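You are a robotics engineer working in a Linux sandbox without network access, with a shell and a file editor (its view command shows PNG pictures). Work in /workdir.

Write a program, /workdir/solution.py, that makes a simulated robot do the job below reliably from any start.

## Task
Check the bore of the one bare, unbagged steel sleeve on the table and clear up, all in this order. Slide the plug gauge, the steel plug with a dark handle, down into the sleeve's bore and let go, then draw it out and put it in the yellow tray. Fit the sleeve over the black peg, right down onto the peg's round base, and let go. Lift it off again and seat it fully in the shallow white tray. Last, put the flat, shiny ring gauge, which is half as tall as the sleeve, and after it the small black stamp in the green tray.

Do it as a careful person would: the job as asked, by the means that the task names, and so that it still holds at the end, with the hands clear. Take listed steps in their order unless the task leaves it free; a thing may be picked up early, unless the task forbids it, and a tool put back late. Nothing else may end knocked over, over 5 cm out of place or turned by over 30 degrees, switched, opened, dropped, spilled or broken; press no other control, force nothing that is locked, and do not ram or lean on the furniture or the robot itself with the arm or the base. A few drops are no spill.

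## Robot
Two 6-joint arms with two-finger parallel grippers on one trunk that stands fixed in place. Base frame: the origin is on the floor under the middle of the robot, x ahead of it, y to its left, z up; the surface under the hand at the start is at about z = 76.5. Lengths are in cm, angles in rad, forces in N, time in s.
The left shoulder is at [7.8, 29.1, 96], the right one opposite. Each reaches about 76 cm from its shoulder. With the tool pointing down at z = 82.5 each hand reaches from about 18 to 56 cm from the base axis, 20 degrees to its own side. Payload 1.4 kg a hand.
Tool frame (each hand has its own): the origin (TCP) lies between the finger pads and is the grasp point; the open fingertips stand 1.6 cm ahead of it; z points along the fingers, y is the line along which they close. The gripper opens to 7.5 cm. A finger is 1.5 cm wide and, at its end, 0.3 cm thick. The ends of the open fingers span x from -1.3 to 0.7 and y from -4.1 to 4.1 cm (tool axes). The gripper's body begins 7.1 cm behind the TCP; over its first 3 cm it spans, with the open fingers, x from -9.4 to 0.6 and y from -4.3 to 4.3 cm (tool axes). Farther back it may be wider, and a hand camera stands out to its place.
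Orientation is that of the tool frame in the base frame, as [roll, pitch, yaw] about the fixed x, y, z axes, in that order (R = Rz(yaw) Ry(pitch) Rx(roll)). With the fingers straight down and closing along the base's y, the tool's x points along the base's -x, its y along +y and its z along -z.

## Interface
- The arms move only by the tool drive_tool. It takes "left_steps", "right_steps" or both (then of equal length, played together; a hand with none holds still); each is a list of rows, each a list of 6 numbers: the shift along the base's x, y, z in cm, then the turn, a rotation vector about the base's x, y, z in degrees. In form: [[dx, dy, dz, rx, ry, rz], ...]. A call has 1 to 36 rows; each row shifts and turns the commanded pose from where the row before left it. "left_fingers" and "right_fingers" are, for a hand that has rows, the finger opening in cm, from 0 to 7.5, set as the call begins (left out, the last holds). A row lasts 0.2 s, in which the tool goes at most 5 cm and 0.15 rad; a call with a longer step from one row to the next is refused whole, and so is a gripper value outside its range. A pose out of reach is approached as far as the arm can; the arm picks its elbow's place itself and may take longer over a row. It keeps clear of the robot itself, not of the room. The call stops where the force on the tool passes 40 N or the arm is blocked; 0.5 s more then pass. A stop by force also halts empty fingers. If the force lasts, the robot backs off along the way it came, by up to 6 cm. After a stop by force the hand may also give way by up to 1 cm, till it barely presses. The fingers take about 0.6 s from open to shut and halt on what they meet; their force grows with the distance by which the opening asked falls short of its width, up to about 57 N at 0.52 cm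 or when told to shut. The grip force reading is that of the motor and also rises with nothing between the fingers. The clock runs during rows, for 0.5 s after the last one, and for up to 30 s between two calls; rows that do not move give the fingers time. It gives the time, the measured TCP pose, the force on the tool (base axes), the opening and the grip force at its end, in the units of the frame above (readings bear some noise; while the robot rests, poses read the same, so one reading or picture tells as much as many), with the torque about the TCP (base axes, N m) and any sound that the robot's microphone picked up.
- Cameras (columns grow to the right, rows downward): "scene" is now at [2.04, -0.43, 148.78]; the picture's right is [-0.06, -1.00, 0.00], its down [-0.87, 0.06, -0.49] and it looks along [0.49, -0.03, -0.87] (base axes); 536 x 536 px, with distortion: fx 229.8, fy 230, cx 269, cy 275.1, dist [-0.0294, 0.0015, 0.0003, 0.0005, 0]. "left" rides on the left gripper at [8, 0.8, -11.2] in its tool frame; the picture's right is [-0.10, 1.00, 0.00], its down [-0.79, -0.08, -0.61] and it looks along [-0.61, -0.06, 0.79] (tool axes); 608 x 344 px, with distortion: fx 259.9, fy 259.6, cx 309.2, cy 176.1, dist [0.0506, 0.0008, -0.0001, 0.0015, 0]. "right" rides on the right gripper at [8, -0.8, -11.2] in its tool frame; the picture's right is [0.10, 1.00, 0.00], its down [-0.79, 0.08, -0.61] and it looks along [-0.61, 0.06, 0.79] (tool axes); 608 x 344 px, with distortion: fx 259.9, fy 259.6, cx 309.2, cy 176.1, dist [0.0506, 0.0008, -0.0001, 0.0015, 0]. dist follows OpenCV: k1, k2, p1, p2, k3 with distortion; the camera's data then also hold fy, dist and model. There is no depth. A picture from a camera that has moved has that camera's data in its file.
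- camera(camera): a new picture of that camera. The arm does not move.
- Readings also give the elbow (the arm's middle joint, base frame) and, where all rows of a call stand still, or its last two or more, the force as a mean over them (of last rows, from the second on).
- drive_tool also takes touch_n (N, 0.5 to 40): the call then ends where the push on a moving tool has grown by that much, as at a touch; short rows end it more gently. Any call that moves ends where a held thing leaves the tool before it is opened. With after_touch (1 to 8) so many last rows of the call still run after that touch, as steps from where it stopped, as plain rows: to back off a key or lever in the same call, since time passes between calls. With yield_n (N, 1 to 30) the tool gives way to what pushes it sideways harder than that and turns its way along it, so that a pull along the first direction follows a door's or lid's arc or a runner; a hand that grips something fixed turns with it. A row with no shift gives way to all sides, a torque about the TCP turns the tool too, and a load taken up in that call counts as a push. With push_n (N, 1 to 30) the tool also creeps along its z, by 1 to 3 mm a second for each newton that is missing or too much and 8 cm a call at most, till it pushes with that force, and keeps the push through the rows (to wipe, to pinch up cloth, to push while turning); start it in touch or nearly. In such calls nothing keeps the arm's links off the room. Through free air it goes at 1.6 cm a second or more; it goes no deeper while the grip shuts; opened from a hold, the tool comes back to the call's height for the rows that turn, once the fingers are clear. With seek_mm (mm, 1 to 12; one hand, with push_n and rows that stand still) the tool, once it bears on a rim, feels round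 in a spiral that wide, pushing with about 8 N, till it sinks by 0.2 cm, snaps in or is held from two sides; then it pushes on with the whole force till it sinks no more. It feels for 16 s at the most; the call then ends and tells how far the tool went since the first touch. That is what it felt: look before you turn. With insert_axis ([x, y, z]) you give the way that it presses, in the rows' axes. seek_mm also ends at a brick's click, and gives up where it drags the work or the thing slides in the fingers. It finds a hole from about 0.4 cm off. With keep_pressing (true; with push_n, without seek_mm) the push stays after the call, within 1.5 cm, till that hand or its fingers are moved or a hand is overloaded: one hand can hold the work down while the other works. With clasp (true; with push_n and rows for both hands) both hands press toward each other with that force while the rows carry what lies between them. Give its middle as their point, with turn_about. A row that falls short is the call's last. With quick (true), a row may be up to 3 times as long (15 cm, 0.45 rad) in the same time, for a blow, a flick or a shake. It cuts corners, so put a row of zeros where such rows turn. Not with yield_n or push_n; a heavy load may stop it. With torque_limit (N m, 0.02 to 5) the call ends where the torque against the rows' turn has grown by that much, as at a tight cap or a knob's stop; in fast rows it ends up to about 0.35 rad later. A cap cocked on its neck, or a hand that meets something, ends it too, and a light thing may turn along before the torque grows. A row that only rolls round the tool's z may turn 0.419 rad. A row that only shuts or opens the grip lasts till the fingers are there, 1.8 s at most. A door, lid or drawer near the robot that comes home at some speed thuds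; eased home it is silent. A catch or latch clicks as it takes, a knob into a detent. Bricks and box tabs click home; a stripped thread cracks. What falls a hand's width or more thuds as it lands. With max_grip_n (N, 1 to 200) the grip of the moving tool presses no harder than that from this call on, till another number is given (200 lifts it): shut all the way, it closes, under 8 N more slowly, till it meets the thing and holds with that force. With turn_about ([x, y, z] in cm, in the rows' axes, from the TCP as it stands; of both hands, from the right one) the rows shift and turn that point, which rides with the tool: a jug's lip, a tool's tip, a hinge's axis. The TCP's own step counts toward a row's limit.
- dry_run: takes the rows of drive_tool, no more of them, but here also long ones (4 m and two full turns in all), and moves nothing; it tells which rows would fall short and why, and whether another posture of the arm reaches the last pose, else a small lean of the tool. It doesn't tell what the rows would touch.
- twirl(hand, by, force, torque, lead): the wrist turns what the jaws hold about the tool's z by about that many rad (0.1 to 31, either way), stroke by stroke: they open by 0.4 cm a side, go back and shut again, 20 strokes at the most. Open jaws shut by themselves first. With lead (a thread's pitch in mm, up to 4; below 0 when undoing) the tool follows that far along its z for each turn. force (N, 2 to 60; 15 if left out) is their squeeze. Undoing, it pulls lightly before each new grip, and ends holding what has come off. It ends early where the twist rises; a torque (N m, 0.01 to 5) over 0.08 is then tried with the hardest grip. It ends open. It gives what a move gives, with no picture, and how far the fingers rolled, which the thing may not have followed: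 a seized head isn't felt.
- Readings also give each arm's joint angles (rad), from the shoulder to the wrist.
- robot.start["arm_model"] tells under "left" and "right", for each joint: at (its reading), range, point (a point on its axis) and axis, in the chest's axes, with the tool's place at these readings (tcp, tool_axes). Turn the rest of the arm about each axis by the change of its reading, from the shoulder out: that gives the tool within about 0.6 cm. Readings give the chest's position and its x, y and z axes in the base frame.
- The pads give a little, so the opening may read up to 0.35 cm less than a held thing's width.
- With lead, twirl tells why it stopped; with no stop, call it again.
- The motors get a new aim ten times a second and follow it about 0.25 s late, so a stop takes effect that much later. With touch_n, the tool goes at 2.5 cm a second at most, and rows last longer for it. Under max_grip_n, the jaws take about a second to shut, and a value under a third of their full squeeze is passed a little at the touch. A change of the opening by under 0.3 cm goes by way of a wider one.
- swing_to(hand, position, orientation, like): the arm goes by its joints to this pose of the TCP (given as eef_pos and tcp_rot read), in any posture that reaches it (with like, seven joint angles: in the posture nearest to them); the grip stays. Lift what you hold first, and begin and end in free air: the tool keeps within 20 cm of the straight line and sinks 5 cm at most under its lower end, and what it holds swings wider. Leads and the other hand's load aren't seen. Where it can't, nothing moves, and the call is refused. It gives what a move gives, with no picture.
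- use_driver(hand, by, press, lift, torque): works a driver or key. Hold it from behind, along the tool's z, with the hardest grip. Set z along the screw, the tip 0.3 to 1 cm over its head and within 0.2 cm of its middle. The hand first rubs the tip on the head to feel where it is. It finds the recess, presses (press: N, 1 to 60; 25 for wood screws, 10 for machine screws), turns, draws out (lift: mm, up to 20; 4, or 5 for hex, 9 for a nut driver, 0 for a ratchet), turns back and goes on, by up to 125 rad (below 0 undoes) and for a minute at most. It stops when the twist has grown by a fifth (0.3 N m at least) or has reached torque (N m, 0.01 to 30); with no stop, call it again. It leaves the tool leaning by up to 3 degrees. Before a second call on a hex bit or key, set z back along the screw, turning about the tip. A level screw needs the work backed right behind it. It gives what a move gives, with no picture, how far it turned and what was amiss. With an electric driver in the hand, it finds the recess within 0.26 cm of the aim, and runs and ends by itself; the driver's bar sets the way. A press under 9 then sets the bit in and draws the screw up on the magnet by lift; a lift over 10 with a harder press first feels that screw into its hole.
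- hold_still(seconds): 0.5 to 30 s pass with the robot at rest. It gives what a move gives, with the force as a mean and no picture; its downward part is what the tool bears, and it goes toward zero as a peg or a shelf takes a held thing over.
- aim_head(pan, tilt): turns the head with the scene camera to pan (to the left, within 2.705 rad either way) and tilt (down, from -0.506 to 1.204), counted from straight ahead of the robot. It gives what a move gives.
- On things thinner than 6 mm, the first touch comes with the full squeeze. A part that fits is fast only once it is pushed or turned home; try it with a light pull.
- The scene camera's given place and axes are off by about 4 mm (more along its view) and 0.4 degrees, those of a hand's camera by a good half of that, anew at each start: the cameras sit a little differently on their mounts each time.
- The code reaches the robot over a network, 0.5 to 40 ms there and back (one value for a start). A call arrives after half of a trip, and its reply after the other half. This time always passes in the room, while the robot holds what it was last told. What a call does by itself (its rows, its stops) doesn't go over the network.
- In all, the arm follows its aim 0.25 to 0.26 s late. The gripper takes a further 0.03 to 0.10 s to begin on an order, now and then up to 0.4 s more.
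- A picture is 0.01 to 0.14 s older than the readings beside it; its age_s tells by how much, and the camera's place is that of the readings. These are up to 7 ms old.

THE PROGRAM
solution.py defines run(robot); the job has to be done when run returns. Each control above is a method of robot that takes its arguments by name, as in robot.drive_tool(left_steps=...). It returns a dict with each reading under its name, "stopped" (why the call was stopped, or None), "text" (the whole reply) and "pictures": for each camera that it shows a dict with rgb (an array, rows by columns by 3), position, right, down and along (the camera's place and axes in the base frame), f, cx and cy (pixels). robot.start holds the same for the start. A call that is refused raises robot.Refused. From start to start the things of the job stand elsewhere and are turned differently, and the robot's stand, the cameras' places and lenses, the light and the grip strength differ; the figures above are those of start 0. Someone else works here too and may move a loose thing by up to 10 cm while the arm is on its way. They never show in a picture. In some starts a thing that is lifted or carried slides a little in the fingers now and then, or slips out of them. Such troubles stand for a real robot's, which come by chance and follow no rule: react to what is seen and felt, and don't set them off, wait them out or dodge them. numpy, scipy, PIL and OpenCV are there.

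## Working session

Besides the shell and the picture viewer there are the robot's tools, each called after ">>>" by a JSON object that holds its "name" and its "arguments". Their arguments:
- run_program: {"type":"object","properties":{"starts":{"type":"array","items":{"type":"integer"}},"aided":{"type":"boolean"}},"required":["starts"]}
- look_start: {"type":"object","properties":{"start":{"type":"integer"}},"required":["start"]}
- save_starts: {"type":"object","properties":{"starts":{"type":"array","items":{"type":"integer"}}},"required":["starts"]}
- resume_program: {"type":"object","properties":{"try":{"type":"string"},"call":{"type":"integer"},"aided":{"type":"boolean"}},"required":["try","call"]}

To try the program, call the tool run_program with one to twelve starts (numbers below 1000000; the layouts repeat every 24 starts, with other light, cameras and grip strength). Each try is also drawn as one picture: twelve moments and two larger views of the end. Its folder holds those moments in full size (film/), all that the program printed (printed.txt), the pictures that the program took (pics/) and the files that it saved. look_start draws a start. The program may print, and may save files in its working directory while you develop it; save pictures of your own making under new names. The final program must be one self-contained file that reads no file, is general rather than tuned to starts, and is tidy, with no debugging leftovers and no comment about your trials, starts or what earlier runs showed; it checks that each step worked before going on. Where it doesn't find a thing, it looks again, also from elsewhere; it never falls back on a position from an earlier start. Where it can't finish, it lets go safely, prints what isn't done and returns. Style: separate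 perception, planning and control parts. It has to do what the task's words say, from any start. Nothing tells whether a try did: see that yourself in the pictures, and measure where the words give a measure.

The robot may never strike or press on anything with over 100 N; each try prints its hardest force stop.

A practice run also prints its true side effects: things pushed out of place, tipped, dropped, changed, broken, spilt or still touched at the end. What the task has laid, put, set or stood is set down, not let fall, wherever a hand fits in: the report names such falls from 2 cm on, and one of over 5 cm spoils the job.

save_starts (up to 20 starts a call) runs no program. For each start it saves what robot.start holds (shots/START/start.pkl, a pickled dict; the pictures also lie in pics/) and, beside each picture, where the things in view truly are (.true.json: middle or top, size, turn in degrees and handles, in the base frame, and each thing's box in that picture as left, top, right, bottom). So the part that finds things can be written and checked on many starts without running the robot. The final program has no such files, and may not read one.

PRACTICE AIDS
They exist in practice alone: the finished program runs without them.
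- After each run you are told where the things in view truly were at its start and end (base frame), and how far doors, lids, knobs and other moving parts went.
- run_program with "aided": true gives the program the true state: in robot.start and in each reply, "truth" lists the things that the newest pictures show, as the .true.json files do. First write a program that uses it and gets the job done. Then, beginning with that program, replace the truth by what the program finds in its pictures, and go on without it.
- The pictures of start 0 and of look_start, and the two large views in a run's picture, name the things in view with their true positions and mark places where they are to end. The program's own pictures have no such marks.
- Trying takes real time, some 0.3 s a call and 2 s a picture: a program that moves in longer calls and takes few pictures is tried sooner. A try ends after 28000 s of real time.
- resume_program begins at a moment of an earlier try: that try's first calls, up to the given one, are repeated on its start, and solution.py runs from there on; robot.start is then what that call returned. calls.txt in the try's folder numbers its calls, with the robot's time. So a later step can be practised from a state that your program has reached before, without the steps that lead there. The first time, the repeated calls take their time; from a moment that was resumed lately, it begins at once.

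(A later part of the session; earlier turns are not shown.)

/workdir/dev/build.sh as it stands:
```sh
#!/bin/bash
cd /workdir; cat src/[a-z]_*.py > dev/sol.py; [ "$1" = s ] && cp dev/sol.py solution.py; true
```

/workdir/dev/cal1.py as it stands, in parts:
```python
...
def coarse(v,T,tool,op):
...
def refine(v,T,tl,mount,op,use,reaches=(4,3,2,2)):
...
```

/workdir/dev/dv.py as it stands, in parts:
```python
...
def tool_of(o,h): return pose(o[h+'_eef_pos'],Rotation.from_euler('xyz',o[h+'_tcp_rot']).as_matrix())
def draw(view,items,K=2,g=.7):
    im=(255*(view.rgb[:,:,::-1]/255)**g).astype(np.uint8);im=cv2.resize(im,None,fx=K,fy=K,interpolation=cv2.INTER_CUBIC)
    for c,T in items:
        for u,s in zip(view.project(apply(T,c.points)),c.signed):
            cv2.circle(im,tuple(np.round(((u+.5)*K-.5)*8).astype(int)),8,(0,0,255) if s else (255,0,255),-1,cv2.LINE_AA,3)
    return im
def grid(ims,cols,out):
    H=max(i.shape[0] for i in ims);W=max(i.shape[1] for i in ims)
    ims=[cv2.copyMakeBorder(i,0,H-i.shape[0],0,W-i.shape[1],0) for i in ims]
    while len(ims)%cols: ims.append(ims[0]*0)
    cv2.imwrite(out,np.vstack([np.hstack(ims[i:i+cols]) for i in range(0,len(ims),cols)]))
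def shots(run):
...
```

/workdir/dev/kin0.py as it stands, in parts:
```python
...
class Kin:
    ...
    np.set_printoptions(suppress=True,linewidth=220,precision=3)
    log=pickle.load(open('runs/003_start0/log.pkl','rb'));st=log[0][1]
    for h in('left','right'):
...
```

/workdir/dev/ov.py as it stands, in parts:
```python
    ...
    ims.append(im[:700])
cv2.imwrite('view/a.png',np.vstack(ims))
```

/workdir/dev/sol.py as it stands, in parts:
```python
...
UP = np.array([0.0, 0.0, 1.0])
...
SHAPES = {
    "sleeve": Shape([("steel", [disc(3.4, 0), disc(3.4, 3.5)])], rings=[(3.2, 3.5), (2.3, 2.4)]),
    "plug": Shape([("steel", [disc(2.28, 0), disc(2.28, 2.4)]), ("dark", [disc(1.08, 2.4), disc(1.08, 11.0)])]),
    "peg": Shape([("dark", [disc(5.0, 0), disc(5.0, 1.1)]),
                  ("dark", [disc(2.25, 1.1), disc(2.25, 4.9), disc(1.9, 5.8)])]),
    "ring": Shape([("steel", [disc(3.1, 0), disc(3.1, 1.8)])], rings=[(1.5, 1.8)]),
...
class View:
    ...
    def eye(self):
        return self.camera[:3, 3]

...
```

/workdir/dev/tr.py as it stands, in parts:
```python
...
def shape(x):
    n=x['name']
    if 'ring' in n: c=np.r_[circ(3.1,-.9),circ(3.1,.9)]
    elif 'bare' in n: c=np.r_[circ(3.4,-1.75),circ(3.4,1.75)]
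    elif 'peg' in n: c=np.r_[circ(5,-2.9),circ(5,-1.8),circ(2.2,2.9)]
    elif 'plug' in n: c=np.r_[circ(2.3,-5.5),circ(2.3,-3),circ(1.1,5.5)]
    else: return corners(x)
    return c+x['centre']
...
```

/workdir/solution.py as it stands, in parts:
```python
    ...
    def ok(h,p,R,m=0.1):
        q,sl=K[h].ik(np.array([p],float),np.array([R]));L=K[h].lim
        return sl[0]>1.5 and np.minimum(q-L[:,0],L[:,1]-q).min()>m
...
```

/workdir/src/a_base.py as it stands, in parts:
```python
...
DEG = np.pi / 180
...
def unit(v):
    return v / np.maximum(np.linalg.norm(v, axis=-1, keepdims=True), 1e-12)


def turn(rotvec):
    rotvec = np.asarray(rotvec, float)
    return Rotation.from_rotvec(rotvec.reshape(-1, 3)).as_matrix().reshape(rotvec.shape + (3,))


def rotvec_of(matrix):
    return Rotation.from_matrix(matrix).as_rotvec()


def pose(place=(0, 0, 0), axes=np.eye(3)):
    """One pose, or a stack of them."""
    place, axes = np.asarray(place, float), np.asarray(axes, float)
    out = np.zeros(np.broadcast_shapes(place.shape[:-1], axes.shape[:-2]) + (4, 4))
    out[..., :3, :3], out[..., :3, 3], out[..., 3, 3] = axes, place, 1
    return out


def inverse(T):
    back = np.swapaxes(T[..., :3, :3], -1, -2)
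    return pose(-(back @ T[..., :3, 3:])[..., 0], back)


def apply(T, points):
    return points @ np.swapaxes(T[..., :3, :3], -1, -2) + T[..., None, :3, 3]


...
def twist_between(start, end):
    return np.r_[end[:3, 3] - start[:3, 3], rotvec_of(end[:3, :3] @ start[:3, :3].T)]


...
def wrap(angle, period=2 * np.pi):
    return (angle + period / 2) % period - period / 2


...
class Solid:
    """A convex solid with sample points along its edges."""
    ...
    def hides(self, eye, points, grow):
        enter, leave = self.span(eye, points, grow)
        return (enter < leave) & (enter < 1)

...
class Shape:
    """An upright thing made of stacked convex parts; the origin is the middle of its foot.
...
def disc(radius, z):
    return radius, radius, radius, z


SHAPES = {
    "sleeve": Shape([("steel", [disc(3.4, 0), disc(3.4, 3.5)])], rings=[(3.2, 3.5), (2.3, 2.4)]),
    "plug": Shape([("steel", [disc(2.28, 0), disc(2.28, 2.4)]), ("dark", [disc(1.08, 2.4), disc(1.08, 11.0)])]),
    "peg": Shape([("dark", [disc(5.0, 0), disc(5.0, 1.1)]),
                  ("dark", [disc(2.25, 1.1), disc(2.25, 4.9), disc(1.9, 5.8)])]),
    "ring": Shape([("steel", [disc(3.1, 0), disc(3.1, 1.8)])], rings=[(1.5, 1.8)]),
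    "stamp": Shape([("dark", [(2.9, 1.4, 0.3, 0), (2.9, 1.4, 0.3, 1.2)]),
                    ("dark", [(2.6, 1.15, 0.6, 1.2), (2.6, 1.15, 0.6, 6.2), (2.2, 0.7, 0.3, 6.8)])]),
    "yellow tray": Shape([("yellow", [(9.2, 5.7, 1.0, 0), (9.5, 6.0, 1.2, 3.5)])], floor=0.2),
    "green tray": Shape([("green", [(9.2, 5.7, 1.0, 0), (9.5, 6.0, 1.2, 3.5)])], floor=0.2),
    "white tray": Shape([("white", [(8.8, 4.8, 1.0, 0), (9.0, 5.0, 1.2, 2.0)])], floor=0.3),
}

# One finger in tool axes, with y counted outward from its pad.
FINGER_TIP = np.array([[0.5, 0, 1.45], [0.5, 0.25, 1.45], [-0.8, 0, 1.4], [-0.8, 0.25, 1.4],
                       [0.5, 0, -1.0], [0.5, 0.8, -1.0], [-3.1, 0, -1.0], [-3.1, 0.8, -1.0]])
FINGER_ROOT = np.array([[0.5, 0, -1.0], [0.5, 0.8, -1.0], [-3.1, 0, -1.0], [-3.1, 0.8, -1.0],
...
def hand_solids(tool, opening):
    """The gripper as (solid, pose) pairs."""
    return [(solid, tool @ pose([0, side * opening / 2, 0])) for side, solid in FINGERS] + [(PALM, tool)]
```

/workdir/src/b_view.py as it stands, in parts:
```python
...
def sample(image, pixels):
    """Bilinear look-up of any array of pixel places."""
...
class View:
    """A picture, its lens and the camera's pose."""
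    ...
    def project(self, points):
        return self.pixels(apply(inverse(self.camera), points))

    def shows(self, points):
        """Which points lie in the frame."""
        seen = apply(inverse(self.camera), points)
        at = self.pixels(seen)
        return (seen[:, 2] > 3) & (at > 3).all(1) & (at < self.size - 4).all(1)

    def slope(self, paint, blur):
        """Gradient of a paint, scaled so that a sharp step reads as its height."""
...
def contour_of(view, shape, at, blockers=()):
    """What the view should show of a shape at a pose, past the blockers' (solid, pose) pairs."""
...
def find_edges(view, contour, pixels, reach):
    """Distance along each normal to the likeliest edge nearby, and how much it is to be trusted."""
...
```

View /workdir/view/004_start0.png

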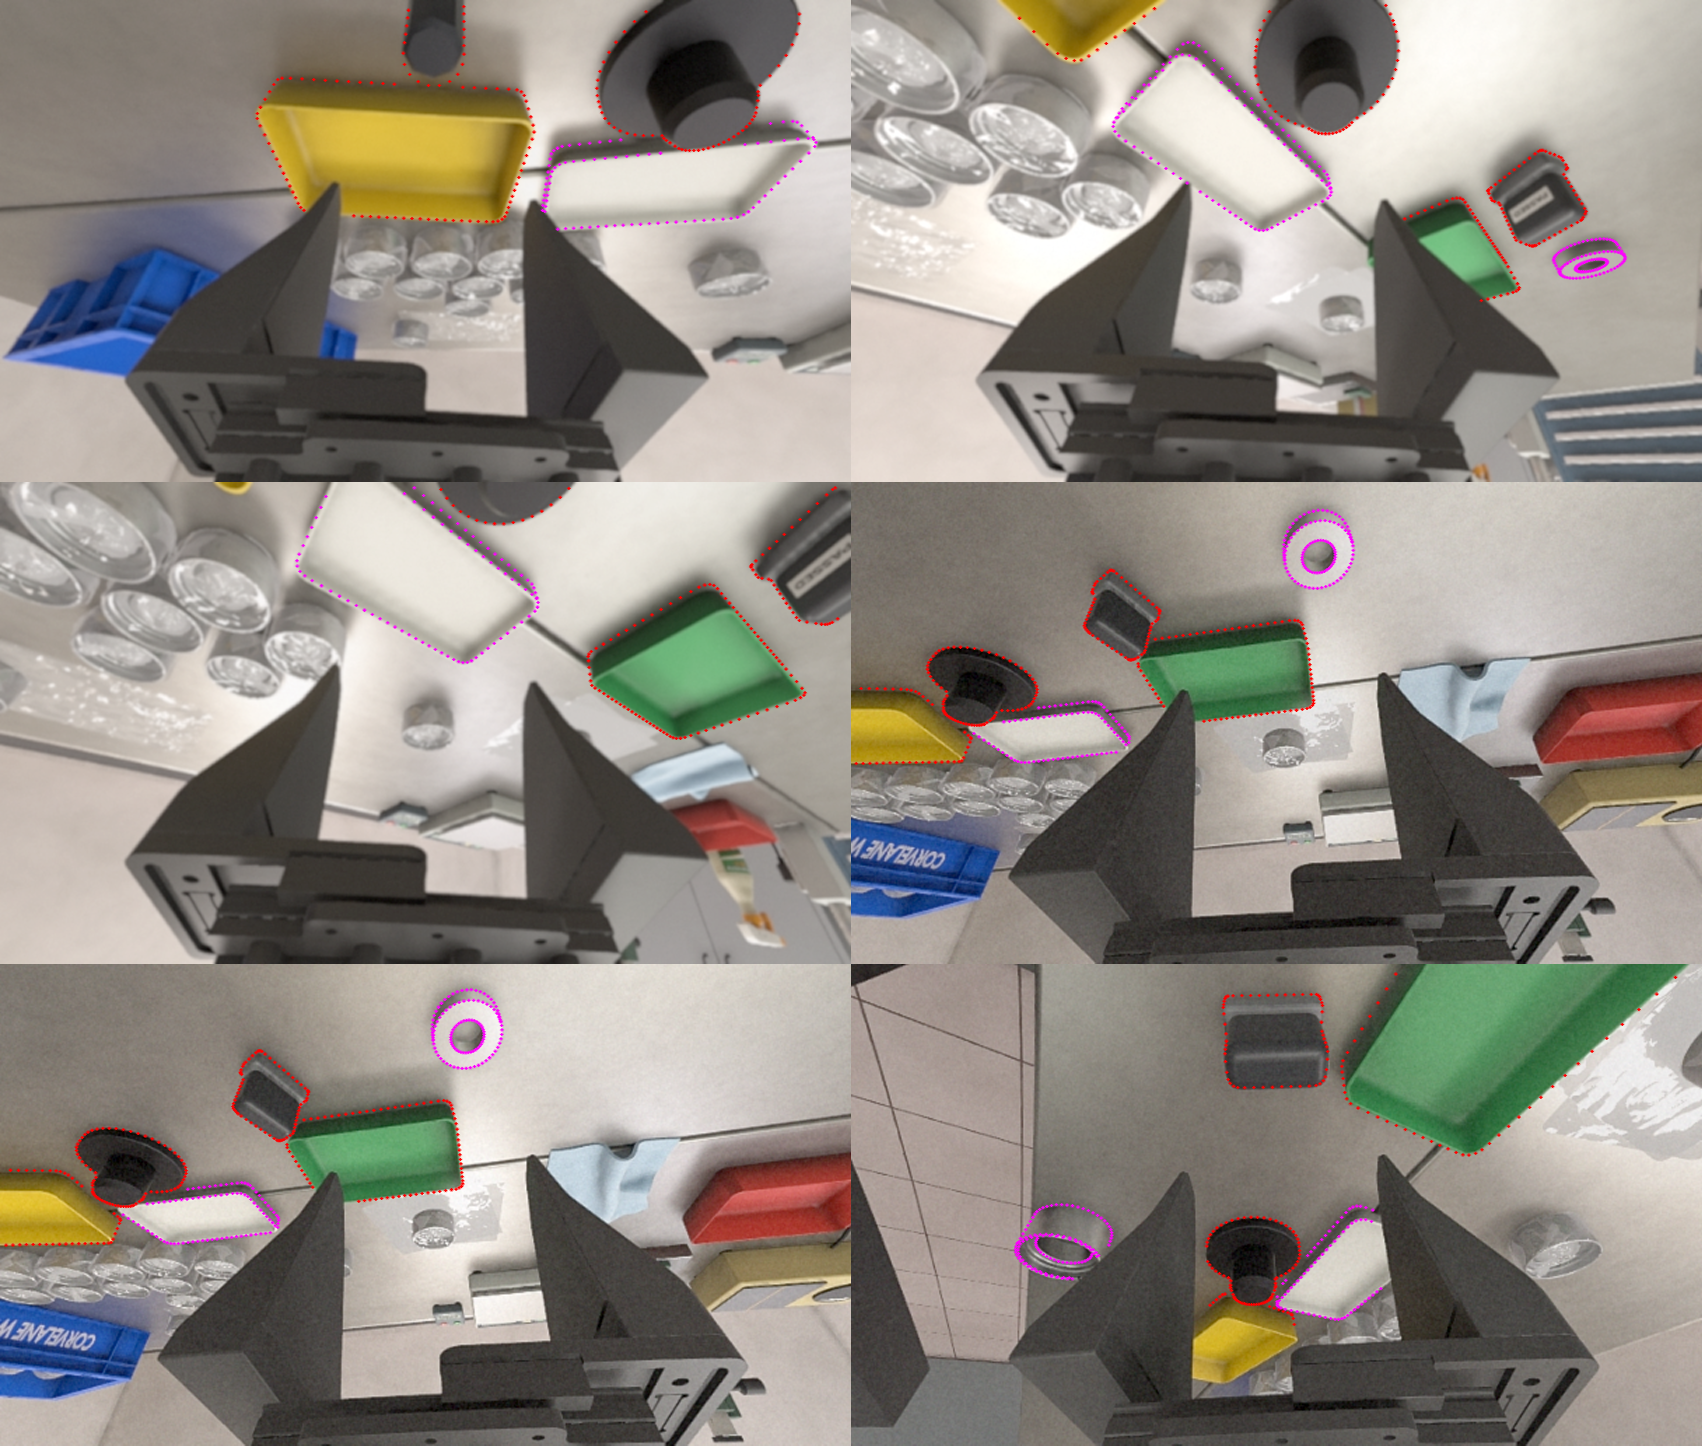

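```bash
cd /workdir; cat > dev/cal2.py <<'E'
from dv import *
import cal1
from scipy.spatial import cKDTree
P=dict(ti=.8,tr=1.2,tb=.6,th=3.5,ta=0.,wi=.6,wr=1.2,wb=.6,wh=2.0,wa=0.,pr=5.,ph=1.1,pc=2.25,pt=1.9,pz=4.9,pH=5.8,hr=1.02,hH=11.,gr=2.28,gh=2.4,gb=2.28,
 fa=2.9,fb=1.4,fr=.3,fh=1.2,sa=2.6,sb=1.15,sr=.6,sz=6.2,si=.42,sH=6.8,rr=3.1,ri=1.5,rh=1.8,vr=3.4,vh=3.5,vi=3.2,vb=2.3,vz=2.4)
import os
if os.path.exists('dev/dims.pkl'): P.update(pickle.load(open('dev/dims.pkl','rb')))
OWN={'t':['yellow tray','green tray'],'w':['white tray'],'p':['peg'],'h':['plug'],'g':['plug'],'f':['stamp'],'s':['stamp'],'r':['ring'],'v':['sleeve']}
def mk(n,p):
    g=type('P',(),p)
    if n in OWN['t']: return Shape([(n[:-5],[(9.5-g.ti,6-g.ti,g.tb,0),(9.5+g.ta,6+g.ta,g.tr,g.th)])],floor=.2)
    if n=='white tray': return Shape([('white',[(9-g.wi,5-g.wi,g.wb,0),(9+g.wa,5+g.wa,g.wr,g.wh)])],floor=.3)
    if n=='peg': return Shape([('dark',[disc(g.pr,0),disc(g.pr,g.ph)]),('dark',[disc(g.pc,g.ph),disc(g.pc,g.pz),disc(g.pt,g.pH)])])
    if n=='plug': return Shape([('steel',[disc(g.gb,0),disc(g.gr,.4),disc(g.gr,g.gh)]),('dark',[disc(g.hr,g.gh),disc(g.hr,g.hH)])])
    if n=='stamp': return Shape([('dark',[(g.fa,g.fb,g.fr,0),(g.fa,g.fb,g.fr,g.fh)]),('dark',[(g.sa,g.sb,g.sr,g.fh),(g.sa,g.sb,g.sr,g.sz),(g.sa-g.si,g.sb-g.si,.3,g.sH)])])
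    if n=='ring': return Shape([('steel',[disc(g.rr,0),disc(g.rr,g.rh)])],rings=[(g.ri,g.rh)])
    return Shape([('steel',[disc(g.vr,0),disc(g.vr,g.vh)])],rings=[(g.vi,g.vh),(g.vb,g.vz)])
def load():
  poses=pickle.load(open('dev/poses.pkl','rb'));V=[]
  for run in('004_start0','004_start4','004_start13'):
    T,S=shots(run)
    for i,(t,c,p,o) in enumerate(S):
        if (run,i) in poses:
            v=View(p);tool=tool_of(o,c);mount=inverse(tool)@v.camera;v.camera=poses[run,i]@mount;V.append([v,T,poses[run,i],mount,o[c+'_opening'],(run,i)])
            v.rgb=v.rgb.astype(np.uint8)
  return V
if __name__=='__main__':
  V=load()
  for it in range(5):
    for n in SHAPES: SHAPES[n]=mk(n,P)
    keys=list(P);H=np.eye(len(keys))*1/.1**2;b=np.zeros(len(keys));alt={k:{n:mk(n,{**P,k:P[k]+.03}) for n in OWN[k[0]]} for k in keys};ss=[]
    for e in V:
        v,T,tl,mount,op,_=e
        e[2],st=cal1.refine(v,T,tl,mount,op,T,(5,3,3) if it<2 else (3,2));tl=e[2];rows=[]
        for n,(c,d,w) in st.items():
            W=apply(T[n],c.points);u=v.project(W);d,w=find_edges(v,c,u,5 if it<2 else 2.5);w=w/(1+(d/(2.5 if it<2 else 1))**2)
            g=np.stack([((v.project(W+.01*x)-u)*c.normals).sum(1)/.01 for x in np.eye(3)],1);Jp=-np.c_[g,np.cross(W-tl[:3,3],g)];Jd=np.zeros((len(c),len(keys)))
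            for j,k in enumerate(keys):
                if n in alt[k]:
                    c2=contour_of(v,alt[k][n],T[n])
                    if len(c2)==0: continue
                    ds,ix=cKDTree(np.c_[c2.points,c2.normals*.3]).query(np.c_[c.points,c.normals*.3]);x=((v.project(apply(T[n],c2.points[ix]))-u)*c.normals).sum(1)/.03
                    Jd[:,j]=np.where(ds<.12,x,0)
            rows.append((np.c_[Jp,Jd],d,w))
        J,d,w=[np.concatenate(x) for x in zip(*rows)];A=J.T@(J*w[:,None]);r=J.T@(w*d);K=A[6:,:6]@np.linalg.inv(A[:6,:6]+np.eye(6))
        H+=A[6:,6:]-K@A[:6,6:];b+=r[6:]-K@r[:6];ss.append(w.mean());v._slopes={}
    x=np.linalg.solve(H,b)
    for k,dx in zip(keys,x): P[k]+=np.clip(dx*1.3,-.25,.25)
    P['tb']=max(P['tb'],.2);P['wb']=max(P['wb'],.2);P['fr']=max(P['fr'],.1)
    print(it,np.mean(ss).round(3),{k:round(float(v),2) for k,v in P.items()},flush=True)
  pickle.dump(P,open('dev/dims.pkl','wb'));pickle.dump({e[5]:e[2] for e in V},open('dev/poses.pkl','wb'))
E
time python3 dev/cal2.py
```

```text
0 0.734 {'ti': 0.86, 'tr': 1.2, 'tb': 0.35, 'th': 3.42, 'ta': 0.0, 'wi': 0.59, 'wr': 1.29, 'wb': 0.37, 'wh': 1.83, 'wa': -0.02, 'pr': 4.97, 'ph': 1.12, 'pc': 2.21, 'pt': 1.84, 'pz': 4.97, 'pH': 5.77, 'hr': 1.04, 'hH': 10.85, 'gr': 2.28, 'gh': 2.63, 'gb': 2.23, 'fa': 2.8, 'fb': 1.37, 'fr': 0.37, 'fh': 1.43, 'sa': 2.65, 'sb': 1.21, 'sr': 0.77, 'sz': 6.27, 'si': 0.41, 'sH': 6.78, 'rr': 3.08, 'ri': 1.45, 'rh': 1.85, 'vr': 3.29, 'vh': 3.43, 'vi': 3.24, 'vb': 2.33, 'vz': 2.2}
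1 0.749 {'ti': 0.94, 'tr': 1.2, 'tb': 0.2, 'th': 3.45, 'ta': 0.01, 'wi': 0.77, 'wr': 1.24, 'wb': 0.2, 'wh': 1.87, 'wa': -0.04, 'pr': 4.97, 'ph': 1.15, 'pc': 2.21, 'pt': 1.84, 'pz': 4.99, 'pH': 5.81, 'hr': 1.04, 'hH': 10.88, 'gr': 2.28, 'gh': 2.63, 'gb': 2.22, 'fa': 2.77, 'fb': 1.37, 'fr': 0.3, 'fh': 1.57, 'sa': 2.65, 'sb': 1.19, 'sr': 0.76, 'sz': 6.34, 'si': 0.42, 'sH': 6.8, 'rr': 3.09, 'ri': 1.47, 'rh': 1.85, 'vr': 3.28, 'vh': 3.44, 'vi': 3.25, 'vb': 2.33, 'vz': 2.13}
2 0.654 {'ti': 0.93, 'tr': 1.21, 'tb': 0.2, 'th': 3.44, 'ta': 0.01, 'wi': 0.78, 'wr': 1.16, 'wb': 0.2, 'wh': 1.85, 'wa': -0.03, 'pr': 4.97, 'ph': 1.13, 'pc': 2.21, 'pt': 1.82, 'pz': 4.97, 'pH': 5.78, 'hr': 1.05, 'hH': 10.85, 'gr': 2.29, 'gh': 2.61, 'gb': 2.21, 'fa': 2.75, 'fb': 1.35, 'fr': 0.16, 'fh': 1.59, 'sa': 2.64, 'sb': 1.2, 'sr': 0.73, 'sz': 6.3, 'si': 0.43, 'sH': 6.77, 'rr': 3.1, 'ri': 1.46, 'rh': 1.85, 'vr': 3.28, 'vh': 3.42, 'vi': 3.26, 'vb': 2.32, 'vz': 2.14}
3 0.659 {'ti': 0.92, 'tr': 1.21, 'tb': 0.2, 'th': 3.44, 'ta': 0.01, 'wi': 0.8, 'wr': 1.13, 'wb': 0.2, 'wh': 1.85, 'wa': -0.03, 'pr': 4.97, 'ph': 1.12, 'pc': 2.21, 'pt': 1.81, 'pz': 4.97, 'pH': 5.79, 'hr': 1.05, 'hH': 10.84, 'gr': 2.29, 'gh': 2.61, 'gb': 2.22, 'fa': 2.72, 'fb': 1.34, 'fr': 0.1, 'fh': 1.58, 'sa': 2.64, 'sb': 1.2, 'sr': 0.74, 'sz': 6.3, 'si': 0.43, 'sH': 6.77, 'rr': 3.1, 'ri': 1.46, 'rh': 1.84, 'vr': 3.29, 'vh': 3.4, 'vi': 3.27, 'vb': 2.32, 'vz': 2.14}
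4 0.661 {'ti': 0.91, 'tr': 1.2, 'tb': 0.2, 'th': 3.43, 'ta': 0.01, 'wi': 0.82, 'wr': 1.12, 'wb': 0.2, 'wh': 1.84, 'wa': -0.03, 'pr': 4.97, 'ph': 1.11, 'pc': 2.22, 'pt': 1.8, 'pz': 4.97, 'pH': 5.79, 'hr': 1.05, 'hH': 10.83, 'gr': 2.29, 'gh': 2.6, 'gb': 2.22, 'fa': 2.71, 'fb': 1.33, 'fr': 0.1, 'fh': 1.57, 'sa': 2.64, 'sb': 1.2, 'sr': 0.74, 'sz': 6.29, 'si': 0.44, 'sH': 6.76, 'rr': 3.1, 'ri': 1.46, 'rh': 1.84, 'vr': 3.29, 'vh': 3.39, 'vi': 3.27, 'vb': 2.32, 'vz': 2.13}
real	0m38.270s
user	0m43.942s
sys	0m0.705s
```

```bash
cd /workdir; cat > dev/cal3.py <<'E'
from dv import *
import cal1,cal2
for n in SHAPES: SHAPES[n]=cal2.mk(n,cal2.P)
V=cal2.load()
T,S=shots('003_start0');ex=[]
for i,(t,c,p,o) in enumerate(S):
    if c=='right' and t in('sl','pl'):
        v=View(p);tool=tool_of(o,c);tl,mount=cal1.coarse(v,T,tool,7.5);tl,st=cal1.refine(v,T,tl,mount,7.5,T);V.append([v,T,tl,mount,7.5,i]);ex.append((v,st))
ims=[]
for v,st,n in [ex[2]+('sleeve',),ex[3]+('sleeve',),ex[3]+('plug',)]:
    im=draw(v,[(st[n][0],T[n])],4);u=(v.project(apply(T[n],np.array([[0,0,2.]])))[0]*4).astype(int);im=cv2.copyMakeBorder(im,280,280,280,280,0)[u[1]:u[1]+560,u[0]:u[0]+560];ims.append(im[::-1,::-1])
for n,rs,zs,half in(('sleeve',np.arange(1.9,3.9,.02),np.arange(-.4,4,.02),'far'),('sleeve',np.arange(1.9,3.9,.02),np.arange(-.4,4,.02),'near'),('plug',np.arange(.8,2.8,.02),np.arange(-.4,4,.02),'near')):
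    E=np.zeros((len(zs),len(rs)));N=0
    for v,T,tl,mount,op,_ in V:
        e=apply(inverse(T[n]),v.eye[None])[0]
        if np.linalg.norm(e)>32: continue
        a=np.arctan2(e[1],e[0])+(np.pi if half=='far' else 0)+np.linspace(-1.7,1.7,24);o=np.c_[np.cos(a),np.sin(a),0*a]
        W=apply(T[n],o*3+2*UP);ok=v.shows(W)
        for s,pl in hand_solids(tl,op): b=inverse(pl);ok&=~s.hides(apply(b,v.eye[None])[0],apply(b,W),.5)
        if ok.sum()<10: continue
        o=o[ok];X=rs[None,:,None,None]*o+zs[:,None,None,None]*UP;u=v.project(apply(T[n],X.reshape(-1,3)));u2=v.project(apply(T[n],(X+.02*np.cross(UP,o)).reshape(-1,3)));t=unit(u2-u)
        g=sample(v.slope('steel',.5),u);x=np.abs(g[:,0]*t[:,1]-g[:,1]*t[:,0]);E+=(x/(x+30)).reshape(len(zs),len(rs),-1).sum(2);N+=len(o)
    E/=N;im=cv2.applyColorMap(cv2.resize(((E-E.min())/np.ptp(E)*255).astype(np.uint8)[::-1],None,fx=3,fy=3),cv2.COLORMAP_TURBO)
    for r in np.arange(1,4,.5): x=int((r-rs[0])/.02*3);cv2.line(im,(x,0),(x,999),(255,255,255),1);cv2.putText(im,str(r),(x,12),0,.4,(255,255,255))
    for z in np.arange(0,4,.5): y=im.shape[0]-int((z-zs[0])/.02*3);cv2.line(im,(0,y),(999,y),(255,255,255),1);cv2.putText(im,str(z),(0,y),0,.4,(255,255,255))
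    ims.append(im)
grid(ims,3,'view/a.png')
E
time python3 dev/cal3.py
```

```text
real	0m6.280s
user	0m8.434s
sys	0m1.210s
```

View /workdir/view/a.png

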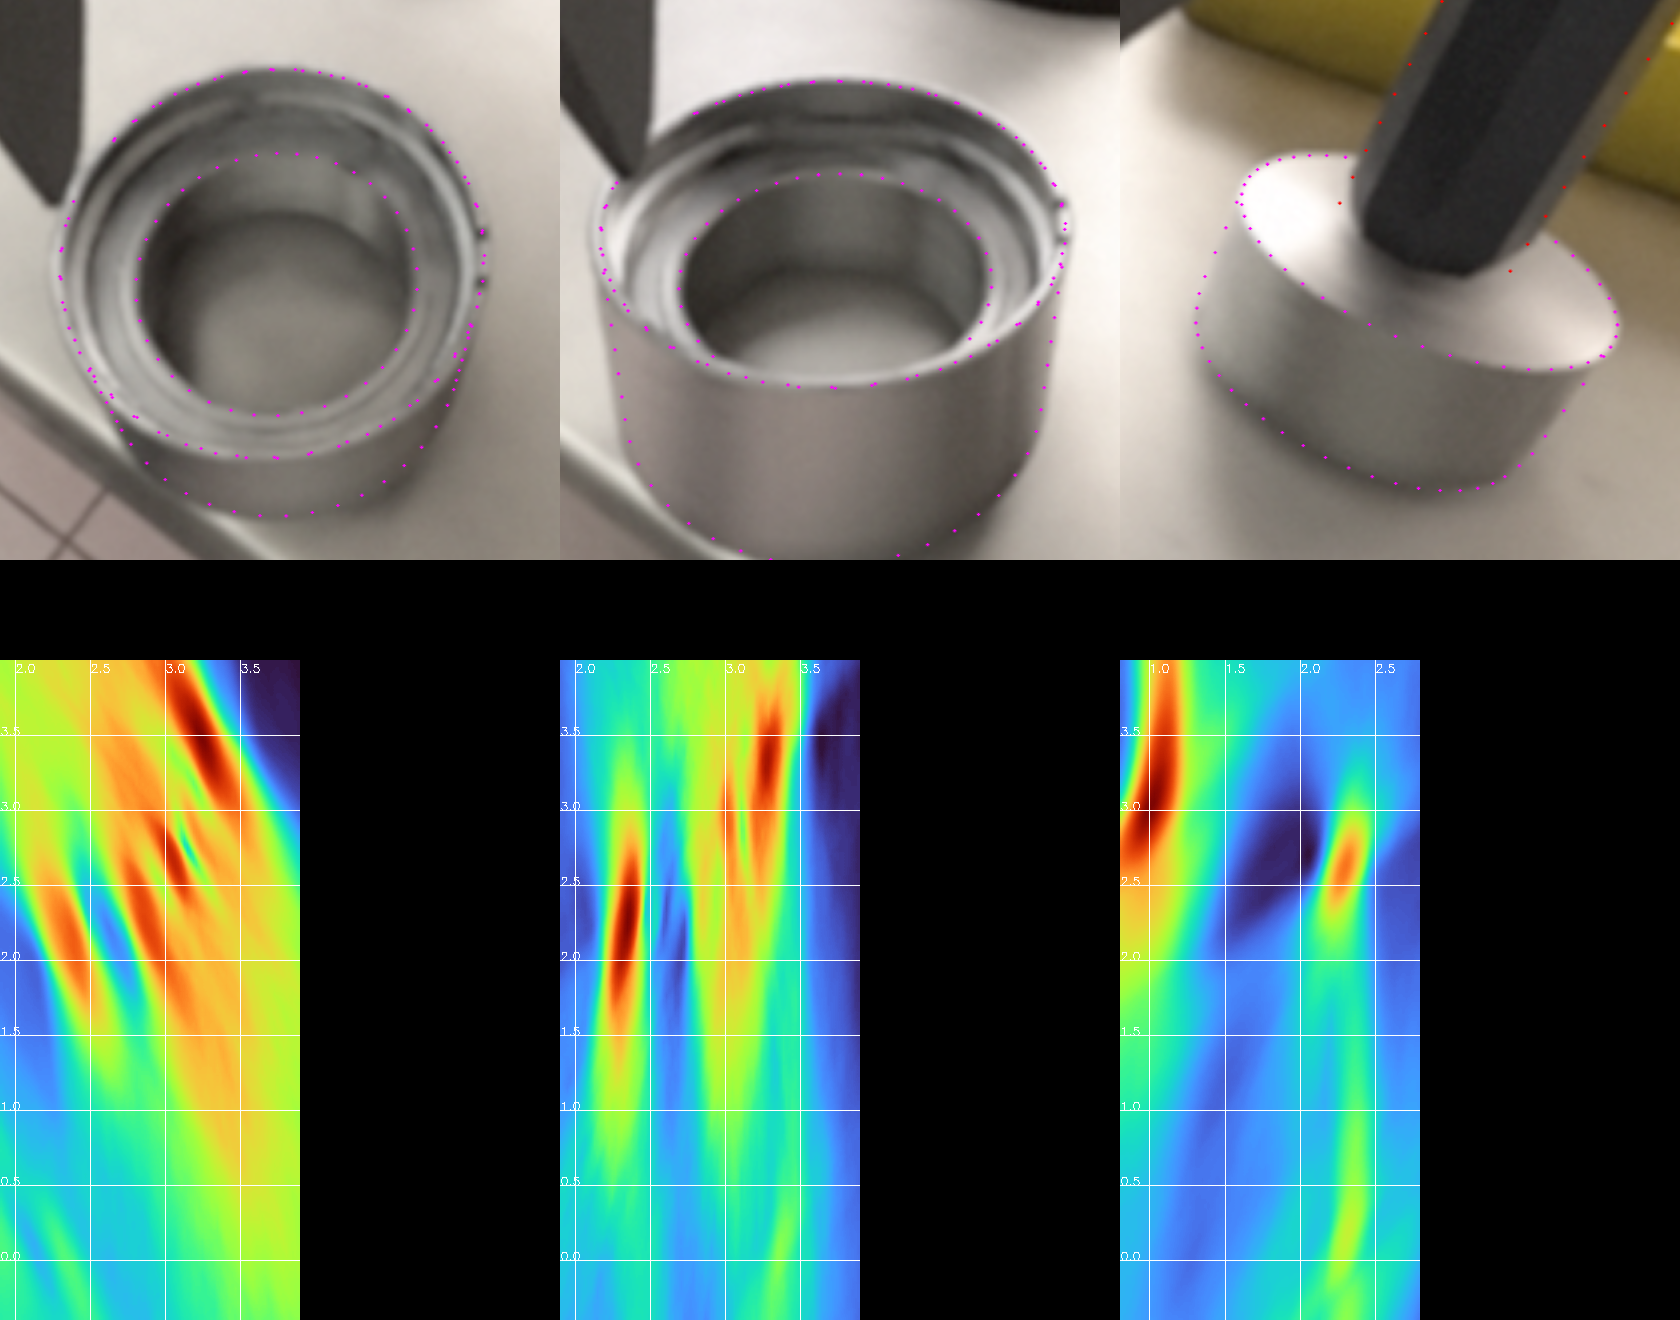

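```bash
cd /workdir; python3 - <<'E'
s=open('src/a_base.py').read()
a=s.index('SHAPES = {');b=s.index('# One finger')
s=s[:a]+'''SHAPES = {
    "sleeve": Shape([("steel", [disc(3.38, 0), disc(3.38, 3.3), disc(3.28, 3.42)])],
                    rings=[(3.28, 3.42), (2.32, 2.15)]),
    "plug": Shape([("steel", [disc(2.22, 0), disc(2.29, 0.3), disc(2.29, 2.6)]),
                   ("dark", [disc(1.05, 2.9), disc(1.05, 10.85)])]),
    "peg": Shape([("dark", [disc(4.97, 0), disc(4.97, 1.1)]),
                  ("dark", [disc(2.22, 1.1), disc(2.22, 4.97), disc(1.8, 5.8)])]),
    "ring": Shape([("steel", [disc(3.1, 0), disc(3.1, 1.83)])], rings=[(1.46, 1.83)]),
    "stamp": Shape([("dark", [(2.78, 1.35, 0.2, 0), (2.78, 1.35, 0.2, 1.5)]),
                    ("dark", [(2.64, 1.2, 0.74, 1.5), (2.64, 1.2, 0.74, 6.3), (2.2, 0.76, 0.3, 6.78)])]),
    "yellow tray": Shape([("yellow", [(8.6, 5.1, 0.3, 0), (9.5, 6.0, 1.2, 3.45)])], floor=0.2),
    "green tray": Shape([("green", [(8.6, 5.1, 0.3, 0), (9.5, 6.0, 1.2, 3.45)])], floor=0.2),
    "white tray": Shape([("white", [(8.25, 4.25, 0.3, 0), (9.0, 5.0, 1.1, 1.87)])], floor=0.3),
}

'''+s[b:]
open('src/a_base.py','w').write(s)
E
dev/build.sh; cat > dev/cal4.py <<'E'
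from dv import *
import kin0,cal1
poses=pickle.load(open('dev/poses.pkl','rb'))
def frames(K,q):
    R=np.eye(3);t=np.zeros(3);P=[];A=[]
    for p,a,d in zip(K.P,K.A,q-K.q0):
        P.append(R@p+t);A.append(R@a);Q=turn(a*d);t=t+R@(p-Q@p);R=R@Q
    return np.array(P),np.array(A)
for run in('004_start0','004_start4','004_start13'):
    T,S=shots(run);st=S[0][3]
    for h in('right','left'):
        K=kin0.Kin(st['arm_model'][h],np.array(st['chest position']));Y=[];F=[];I=[]
        for i,(t,c,p,o) in enumerate(S):
            if c==h and (run,i) in poses:
                v=View(p);tool=tool_of(o,c);mount=inverse(tool)@v.camera;v.camera=poses[run,i]@mount
                tl,ss=cal1.refine(v,T,poses[run,i],mount,7.5,T,(2,2));poses[run,i]=tl
                if len(ss)<3: continue
                q=np.array(o[h+'_joint angles'])[[0,1,3,4,5,6]];P,A=frames(K,q);tcp=tool[:3,3];R=tool[:3,:3]
                J=np.c_[np.cross(A,tcp-P),A].T;B=np.zeros((6,6));B[:3,:3]=R;B[3:,3:]=R
                W=tcp-4.3*R[:,0]-12*R[:,2];ms=[((P[1]+P[2])/2,1.2,1),(P[2],.4,1),((P[2]+P[3])/2,.8,2),(P[3],.4,2),(P[4],.4,3),(W,.9,5)]
                tau=np.array([sum(m*np.cross(x-P[j],-UP)@A[j] for x,m,k in ms if k>=j) for j in range(6)])/50
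                Y.append(twist_between(tool,tl));F.append((J,B,J*tau,np.eye(6)));I.append(i)
        Y=np.array(Y);w=np.r_[1,1,1,1/DEG/3,1/DEG/3,1/DEG/3]
        print(run,h,len(Y))
        for name,sel in(('world const',[3]),('tool const',[1]),('joint',[0]),('joint+tool',[0,1]),('joint+tool+flex',[0,1,2]),('all',[0,1,2,3])):
            X=np.array([np.concatenate([f[k] for k in sel],1) for f in F]);sg=np.concatenate([[np.full(6,.03),np.r_[.4,.4,.4,.03,.03,.03],np.full(6,.02),np.r_[.4,.4,.4,.01,.01,.01]][k] for k in sel])
            A=(X*w[:,None]).reshape(-1,X.shape[2]);x=np.linalg.solve(A.T@A+np.diag((.1/sg)**2),A.T@(Y*w).ravel());r=Y-X@x
            print('  %-16s'%name,r[:,:3].std(0),r[:,3:].std(0)/DEG,(x[:6]/DEG,x[6:9],x[9:12]/DEG,x[12:18]/DEG) if name=='joint+tool+flex' else '')
pickle.dump(poses,open('dev/poses.pkl','wb'))
E
python3 dev/cal4.py | sed 's/array//g'
```

```text
004_start0 right 22
  world const      [0.22 0.36 0.16] [1.14 0.52 0.29] 
  tool const       [0.3  0.38 0.15] [0.87 0.54 0.3 ] 
  joint            [0.22 0.33 0.35] [0.53 0.47 0.29] 
  joint+tool       [0.22 0.3  0.16] [0.41 0.47 0.29] 
  joint+tool+flex  [0.19 0.31 0.13] [0.4  0.49 0.29] (([-0.74,  1.58, -1.81,  1.54, -0.  ,  0.69]), ([-0.66, -0.03, -0.2 ]), ([-0.16,  0.67,  0.34]), ([ 0.  , -0.33,  1.4 ,  0.77,  0.19,  0.  ]))
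  all              [0.13 0.12 0.11] [0.27 0.46 0.3 ] 
004_start0 left 15
  world const      [0.12 0.33 0.19] [0.74 0.31 0.18] 
  tool const       [0.2  0.24 0.2 ] [0.62 0.39 0.13] 
  joint            [0.16 0.16 0.26] [0.3  0.32 0.12] 
  joint+tool       [0.15 0.17 0.18] [0.31 0.33 0.13] 
  joint+tool+flex  [0.13 0.17 0.17] [0.21 0.33 0.12] (([ 0.9 , -1.67,  0.54, -1.27,  0.92, -0.89]), ([0.07, 0.09, 0.32]), ([-0.35, -0.4 ,  0.76]), ([ 0.  ,  0.57, -0.07,  0.02,  0.14,  0.  ]))
  all              [0.07 0.1  0.16] [0.09 0.26 0.12] 
004_start4 right 21
  world const      [0.34 0.56 0.39] [1.44 0.99 0.17] 
  tool const       [0.43 0.67 0.38] [1.82 1.52 0.21] 
  joint            [0.31 0.55 0.78] [0.45 0.59 0.14] 
  joint+tool       [0.3  0.54 0.44] [0.77 0.83 0.17] 
  joint+tool+flex  [0.29 0.54 0.4 ] [0.69 0.84 0.16] (([ 1.6 , -4.73,  2.47, -3.84, -0.39,  0.99]), ([ 1.04, -0.28,  0.27]), ([ 0.82, -1.76,  1.49]), ([ 0.  ,  0.9 , -0.37,  0.16,  0.41, -0.  ]))
  all              [0.21 0.1  0.28] [0.44 0.48 0.14] 
004_start4 left 17
  world const      [0.11 0.08 0.08] [0.51 0.37 0.21] 
  tool const       [0.1  0.1  0.08] [0.38 0.34 0.17] 
  joint            [0.13 0.11 0.1 ] [0.35 0.33 0.17] 
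  joint+tool       [0.11 0.09 0.07] [0.33 0.33 0.17] 
  joint+tool+flex  [0.1  0.09 0.08] [0.34 0.21 0.17] (([-0.19, -0.73, -0.93,  0.33, -0.25,  0.37]), ([-0.3 , -0.  , -0.04]), ([ 0.23,  0.41, -0.06]), ([ 0.  ,  0.3 ,  0.77,  0.54, -0.15,  0.  ]))
  all              [0.08 0.07 0.07] [0.22 0.18 0.16] 
004_start13 right 19
  world const      [0.22 0.13 0.13] [0.28 0.33 0.23] 
  tool const       [0.14 0.15 0.15] [0.64 0.41 0.21] 
  joint            [0.16 0.15 0.16] [0.49 0.27 0.2 ] 
  joint+tool       [0.13 0.13 0.13] [0.51 0.24 0.2 ] 
  joint+tool+flex  [0.12 0.12 0.12] [0.51 0.26 0.2 ] (([ 0.57, -1.02,  1.52, -1.33,  1.31,  1.27]), ([ 0.1 ,  0.32, -0.18]), ([ 0.16, -0.41,  0.74]), ([ 0.  ,  0.11, -0.28,  1.83,  0.3 , -0.  ]))
  all              [0.1  0.09 0.1 ] [0.26 0.24 0.2 ] 
004_start13 left 18
  world const      [0.15 0.12 0.27] [0.3  0.69 0.31] 
  tool const       [0.11 0.11 0.27] [0.46 0.47 0.2 ] 
  joint            [0.08 0.13 0.29] [0.33 0.33 0.2 ] 
  joint+tool       [0.1  0.1  0.21] [0.46 0.35 0.2 ] 
  joint+tool+flex  [0.09 0.09 0.19] [0.29 0.22 0.2 ] (([ 0.01, -1.35,  0.2 , -0.52, -0.84,  0.84]), ([-0.17,  0.1 ,  0.02]), ([-0.04, -0.64, -0.97]), ([ 0.  ,  0.59,  0.15,  1.42, -0.07,  0.  ]))
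  all              [0.08 0.07 0.18] [0.1  0.18 0.18] 
```

>>> {"name": "save_starts", "arguments": {"starts": [24,25,26,27,28,29,30,31,32,33,34,35,36,37,38,39,40,41,42,43]}}

```text
shots/24: start.pkl, pics/000_scene.true.json, pics/000_right.true.json, pics/000_left.true.json
shots/25: start.pkl, pics/000_scene.true.json, pics/000_right.true.json, pics/000_left.true.json
shots/26: start.pkl, pics/000_scene.true.json, pics/000_right.true.json, pics/000_left.true.json
shots/27: start.pkl, pics/000_scene.true.json, pics/000_right.true.json, pics/000_left.true.json
shots/28: start.pkl, pics/000_scene.true.json, pics/000_right.true.json, pics/000_left.true.json
shots/29: start.pkl, pics/000_scene.true.json, pics/000_right.true.json, pics/000_left.true.json
shots/30: start.pkl, pics/000_scene.true.json, pics/000_right.true.json, pics/000_left.true.json
shots/31: start.pkl, pics/000_scene.true.json, pics/000_right.true.json, pics/000_left.true.json
shots/32: start.pkl, pics/000_scene.true.json, pics/000_right.true.json, pics/000_left.true.json
shots/33: start.pkl, pics/000_scene.true.json, pics/000_right.true.json, pics/000_left.true.json
shots/34: start.pkl, pics/000_scene.true.json, pics/000_right.true.json, pics/000_left.true.json
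shots/35: start.pkl, pics/000_scene.true.json, pics/000_right.true.json, pics/000_left.true.json
shots/36: start.pkl, pics/000_scene.true.json, pics/000_right.true.json, pics/000_left.true.json
shots/37: start.pkl, pics/000_scene.true.json, pics/000_right.true.json, pics/000_left.true.json
shots/38: start.pkl, pics/000_scene.true.json, pics/000_right.true.json, pics/000_left.true.json
shots/39: start.pkl, pics/000_scene.true.json, pics/000_right.true.json, pics/000_left.true.json
shots/40: start.pkl, pics/000_scene.true.json, pics/000_right.true.json, pics/000_left.true.json
shots/41: start.pkl, pics/000_scene.true.json, pics/000_right.true.json, pics/000_left.true.json
shots/42: start.pkl, pics/000_scene.true.json, pics/000_right.true.json, pics/000_left.true.json
shots/43: start.pkl, pics/000_scene.true.json, pics/000_right.true.json, pics/000_left.true.json
```

>>> {"name": "save_starts", "arguments": {"starts": [44,45,46,47,48,49,50,51,52,53,54,55,56,57,58,59,60,61,62,63]}}

```text
shots/44: start.pkl, pics/000_scene.true.json, pics/000_right.true.json, pics/000_left.true.json
shots/45: start.pkl, pics/000_scene.true.json, pics/000_right.true.json, pics/000_left.true.json
shots/46: start.pkl, pics/000_scene.true.json, pics/000_right.true.json, pics/000_left.true.json
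shots/47: start.pkl, pics/000_scene.true.json, pics/000_right.true.json, pics/000_left.true.json
shots/48: start.pkl, pics/000_scene.true.json, pics/000_right.true.json, pics/000_left.true.json
shots/49: start.pkl, pics/000_scene.true.json, pics/000_right.true.json, pics/000_left.true.json
shots/50: start.pkl, pics/000_scene.true.json, pics/000_right.true.json, pics/000_left.true.json
shots/51: start.pkl, pics/000_scene.true.json, pics/000_right.true.json, pics/000_left.true.json
shots/52: start.pkl, pics/000_scene.true.json, pics/000_right.true.json, pics/000_left.true.json
shots/53: start.pkl, pics/000_scene.true.json, pics/000_right.true.json, pics/000_left.true.json
shots/54: start.pkl, pics/000_scene.true.json, pics/000_right.true.json, pics/000_left.true.json
shots/55: start.pkl, pics/000_scene.true.json, pics/000_right.true.json, pics/000_left.true.json
shots/56: start.pkl, pics/000_scene.true.json, pics/000_right.true.json, pics/000_left.true.json
shots/57: start.pkl, pics/000_scene.true.json, pics/000_right.true.json, pics/000_left.true.json
shots/58: start.pkl, pics/000_scene.true.json, pics/000_right.true.json, pics/000_left.true.json
shots/59: start.pkl, pics/000_scene.true.json, pics/000_right.true.json, pics/000_left.true.json
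shots/60: start.pkl, pics/000_scene.true.json, pics/000_right.true.json, pics/000_left.true.json
shots/61: start.pkl, pics/000_scene.true.json, pics/000_right.true.json, pics/000_left.true.json
shots/62: start.pkl, pics/000_scene.true.json, pics/000_right.true.json, pics/000_left.true.json
shots/63: start.pkl, pics/000_scene.true.json, pics/000_right.true.json, pics/000_left.true.json
```

```bash
cd /workdir; cat >> src/a_base.py <<'E'

def angle_about(u, v, axis):
    return np.arctan2(np.cross(u, v) @ axis, (u * v).sum(-1) - (u @ axis) * (v @ axis))


def spin(axis, angles):
    return turn(np.multiply.outer(angles, axis))


class Chain:
    """Kinematics of one arm: yaw, three parallel pitch joints, wrist yaw and roll."""

    def __init__(self, model, chest):
        ranges = np.array(model["range"])
        self.moving = ranges[:, 1] > ranges[:, 0]
        self.ranges, self.rest = ranges[self.moving], np.array(model["at"])[self.moving]
        self.points = apply(chest, np.array(model["point"])[self.moving])
        self.axes = unit(np.array(model["axis"])[self.moving] @ chest[:3, :3].T)
        self.tool = chest @ pose(model["tcp"], Rotation.from_matrix(np.array(model["tool_axes"]).T).as_matrix())
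        self.wrist = self.points[4] + self.axes[4] * ((self.points[5] - self.points[4]) @ self.axes[4])
        self.foot = self.points[0]

    def frames(self, joints):
        """Each joint's point and axis, and the tool's pose."""
        T, points, axes = np.eye(4), [], []
        for point, axis, angle in zip(self.points, self.axes, joints - self.rest):
            points.append(T[:3, :3] @ point + T[:3, 3])
            axes.append(T[:3, :3] @ axis)
            R = turn(axis * angle)
            T = T @ pose(point - R @ point, R)
        return np.array(points), np.array(axes), T @ self.tool

    def jacobian(self, joints):
        points, axes, tool = self.frames(joints)
        return np.c_[np.cross(axes, tool[:3, 3] - points), axes].T

    def solve(self, tools):
        """Joint angles for a stack of tool poses, and the length that the arm has to spare."""
        P, A = self.points, self.axes
        moved = tools @ inverse(self.tool)
        wrist = apply(moved, self.wrist[None])[:, 0]
        swing = angle_about(self.wrist - P[0], wrist - P[0], A[0])
        back = spin(A[0], -swing)
        rest, wrist = back @ moved[:, :3, :3], P[0] + (back @ (wrist - P[0])[..., None])[..., 0]
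        roll_axis = rest @ A[5]
        sense = np.sign(np.cross(A[4], A[5]) @ A[1])
        yaw = sense * (np.arcsin(np.clip(roll_axis @ A[1], -1, 1)) - np.arcsin(A[5] @ A[1]))
        pitch = angle_about(spin(A[4], yaw) @ A[5], roll_axis, A[1])
        roll = rotvec_of(np.swapaxes(spin(A[1], pitch) @ spin(A[4], yaw), 1, 2) @ rest) @ A[5]
        span = wrist + spin(A[1], pitch) @ (P[3] - self.wrist) - P[1]
        upper, fore = P[2] - P[1], P[3] - P[2]
        a, b, c = np.linalg.norm(upper), np.linalg.norm(fore), np.linalg.norm(span, axis=1)
        bend = angle_about(upper, fore, A[2])
        elbow = np.sign(bend) * np.arccos(np.clip((c * c - a * a - b * b) / (2 * a * b), -1, 1)) - bend
        shoulder = angle_about(upper + spin(A[2], elbow) @ fore, span, A[1])
        joints = self.rest + np.c_[swing, shoulder, elbow, pitch - shoulder - elbow, yaw, roll]
        middle = self.ranges.mean(1)
        return middle + wrap(joints - middle), a + b - c

    def solids(self, joints):
        """Rough boxes round the links, for what they hide from a camera."""
        points, axes, tool = self.frames(joints)
        ends = [points[0], points[2], points[3], points[4], apply(tool, np.array([[-4.3, 0, -8.0]]))[0]]
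        cube = np.array([[x, y, z] for x in (-1, 1) for y in (-1, 1) for z in (-1, 1)])
        cube = cube @ np.array([axes[1], np.cross(UP, axes[1]), UP])
        return [Solid(np.r_[a + 3.8 * cube, b + 3.8 * cube], spacing=99) for a, b in zip(ends, ends[1:])]

E
dev/build.sh; cat > dev/t1.py <<'E'
from dv import *
ims=[]
for s in (1,8,7):
    d=pickle.load(open(f'shots/{s}/start.pkl','rb'));v=View(d['pictures']['scene'])
    im=draw(v,[],2.0)
    def hull(so,T=np.eye(4),col=(0,0,255)):
        u=(v.project(apply(T,so.corners))*2+.5).astype(np.int32);cv2.polylines(im,[cv2.convexHull(u)],True,col,1)
    for h in('left','right'):
        K=Chain(d['arm_model'][h],pose(d['chest position']));q=np.array(d[h+'_joint angles'])[K.moving]
        assert np.abs(K.solve(tool_of(d,h)[None])[0]-q).max()<.01
        for so in K.solids(q): hull(so)
        for so,T in hand_solids(tool_of(d,h),7.5): hull(so,T,(0,255,0))
        cam=View(d['pictures'][h]).camera
        hull(Solid(np.array([[x,y,z] for x in(-2.1,2.1) for y in(-2.1,2.1) for z in(-2.3,0)])),cam,(255,255,0))
    hull(Solid(np.array([[x,y,z] for x in(-9,13) for y in(-40,40) for z in(88,89.3)])),col=(255,0,255))
    ims.append(im[280 if s!=8 else 100:1072][:800,100:950])
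grid(ims[:2],2,'view/a.png')
E
python3 dev/t1.py
```

```text
(no output)
```

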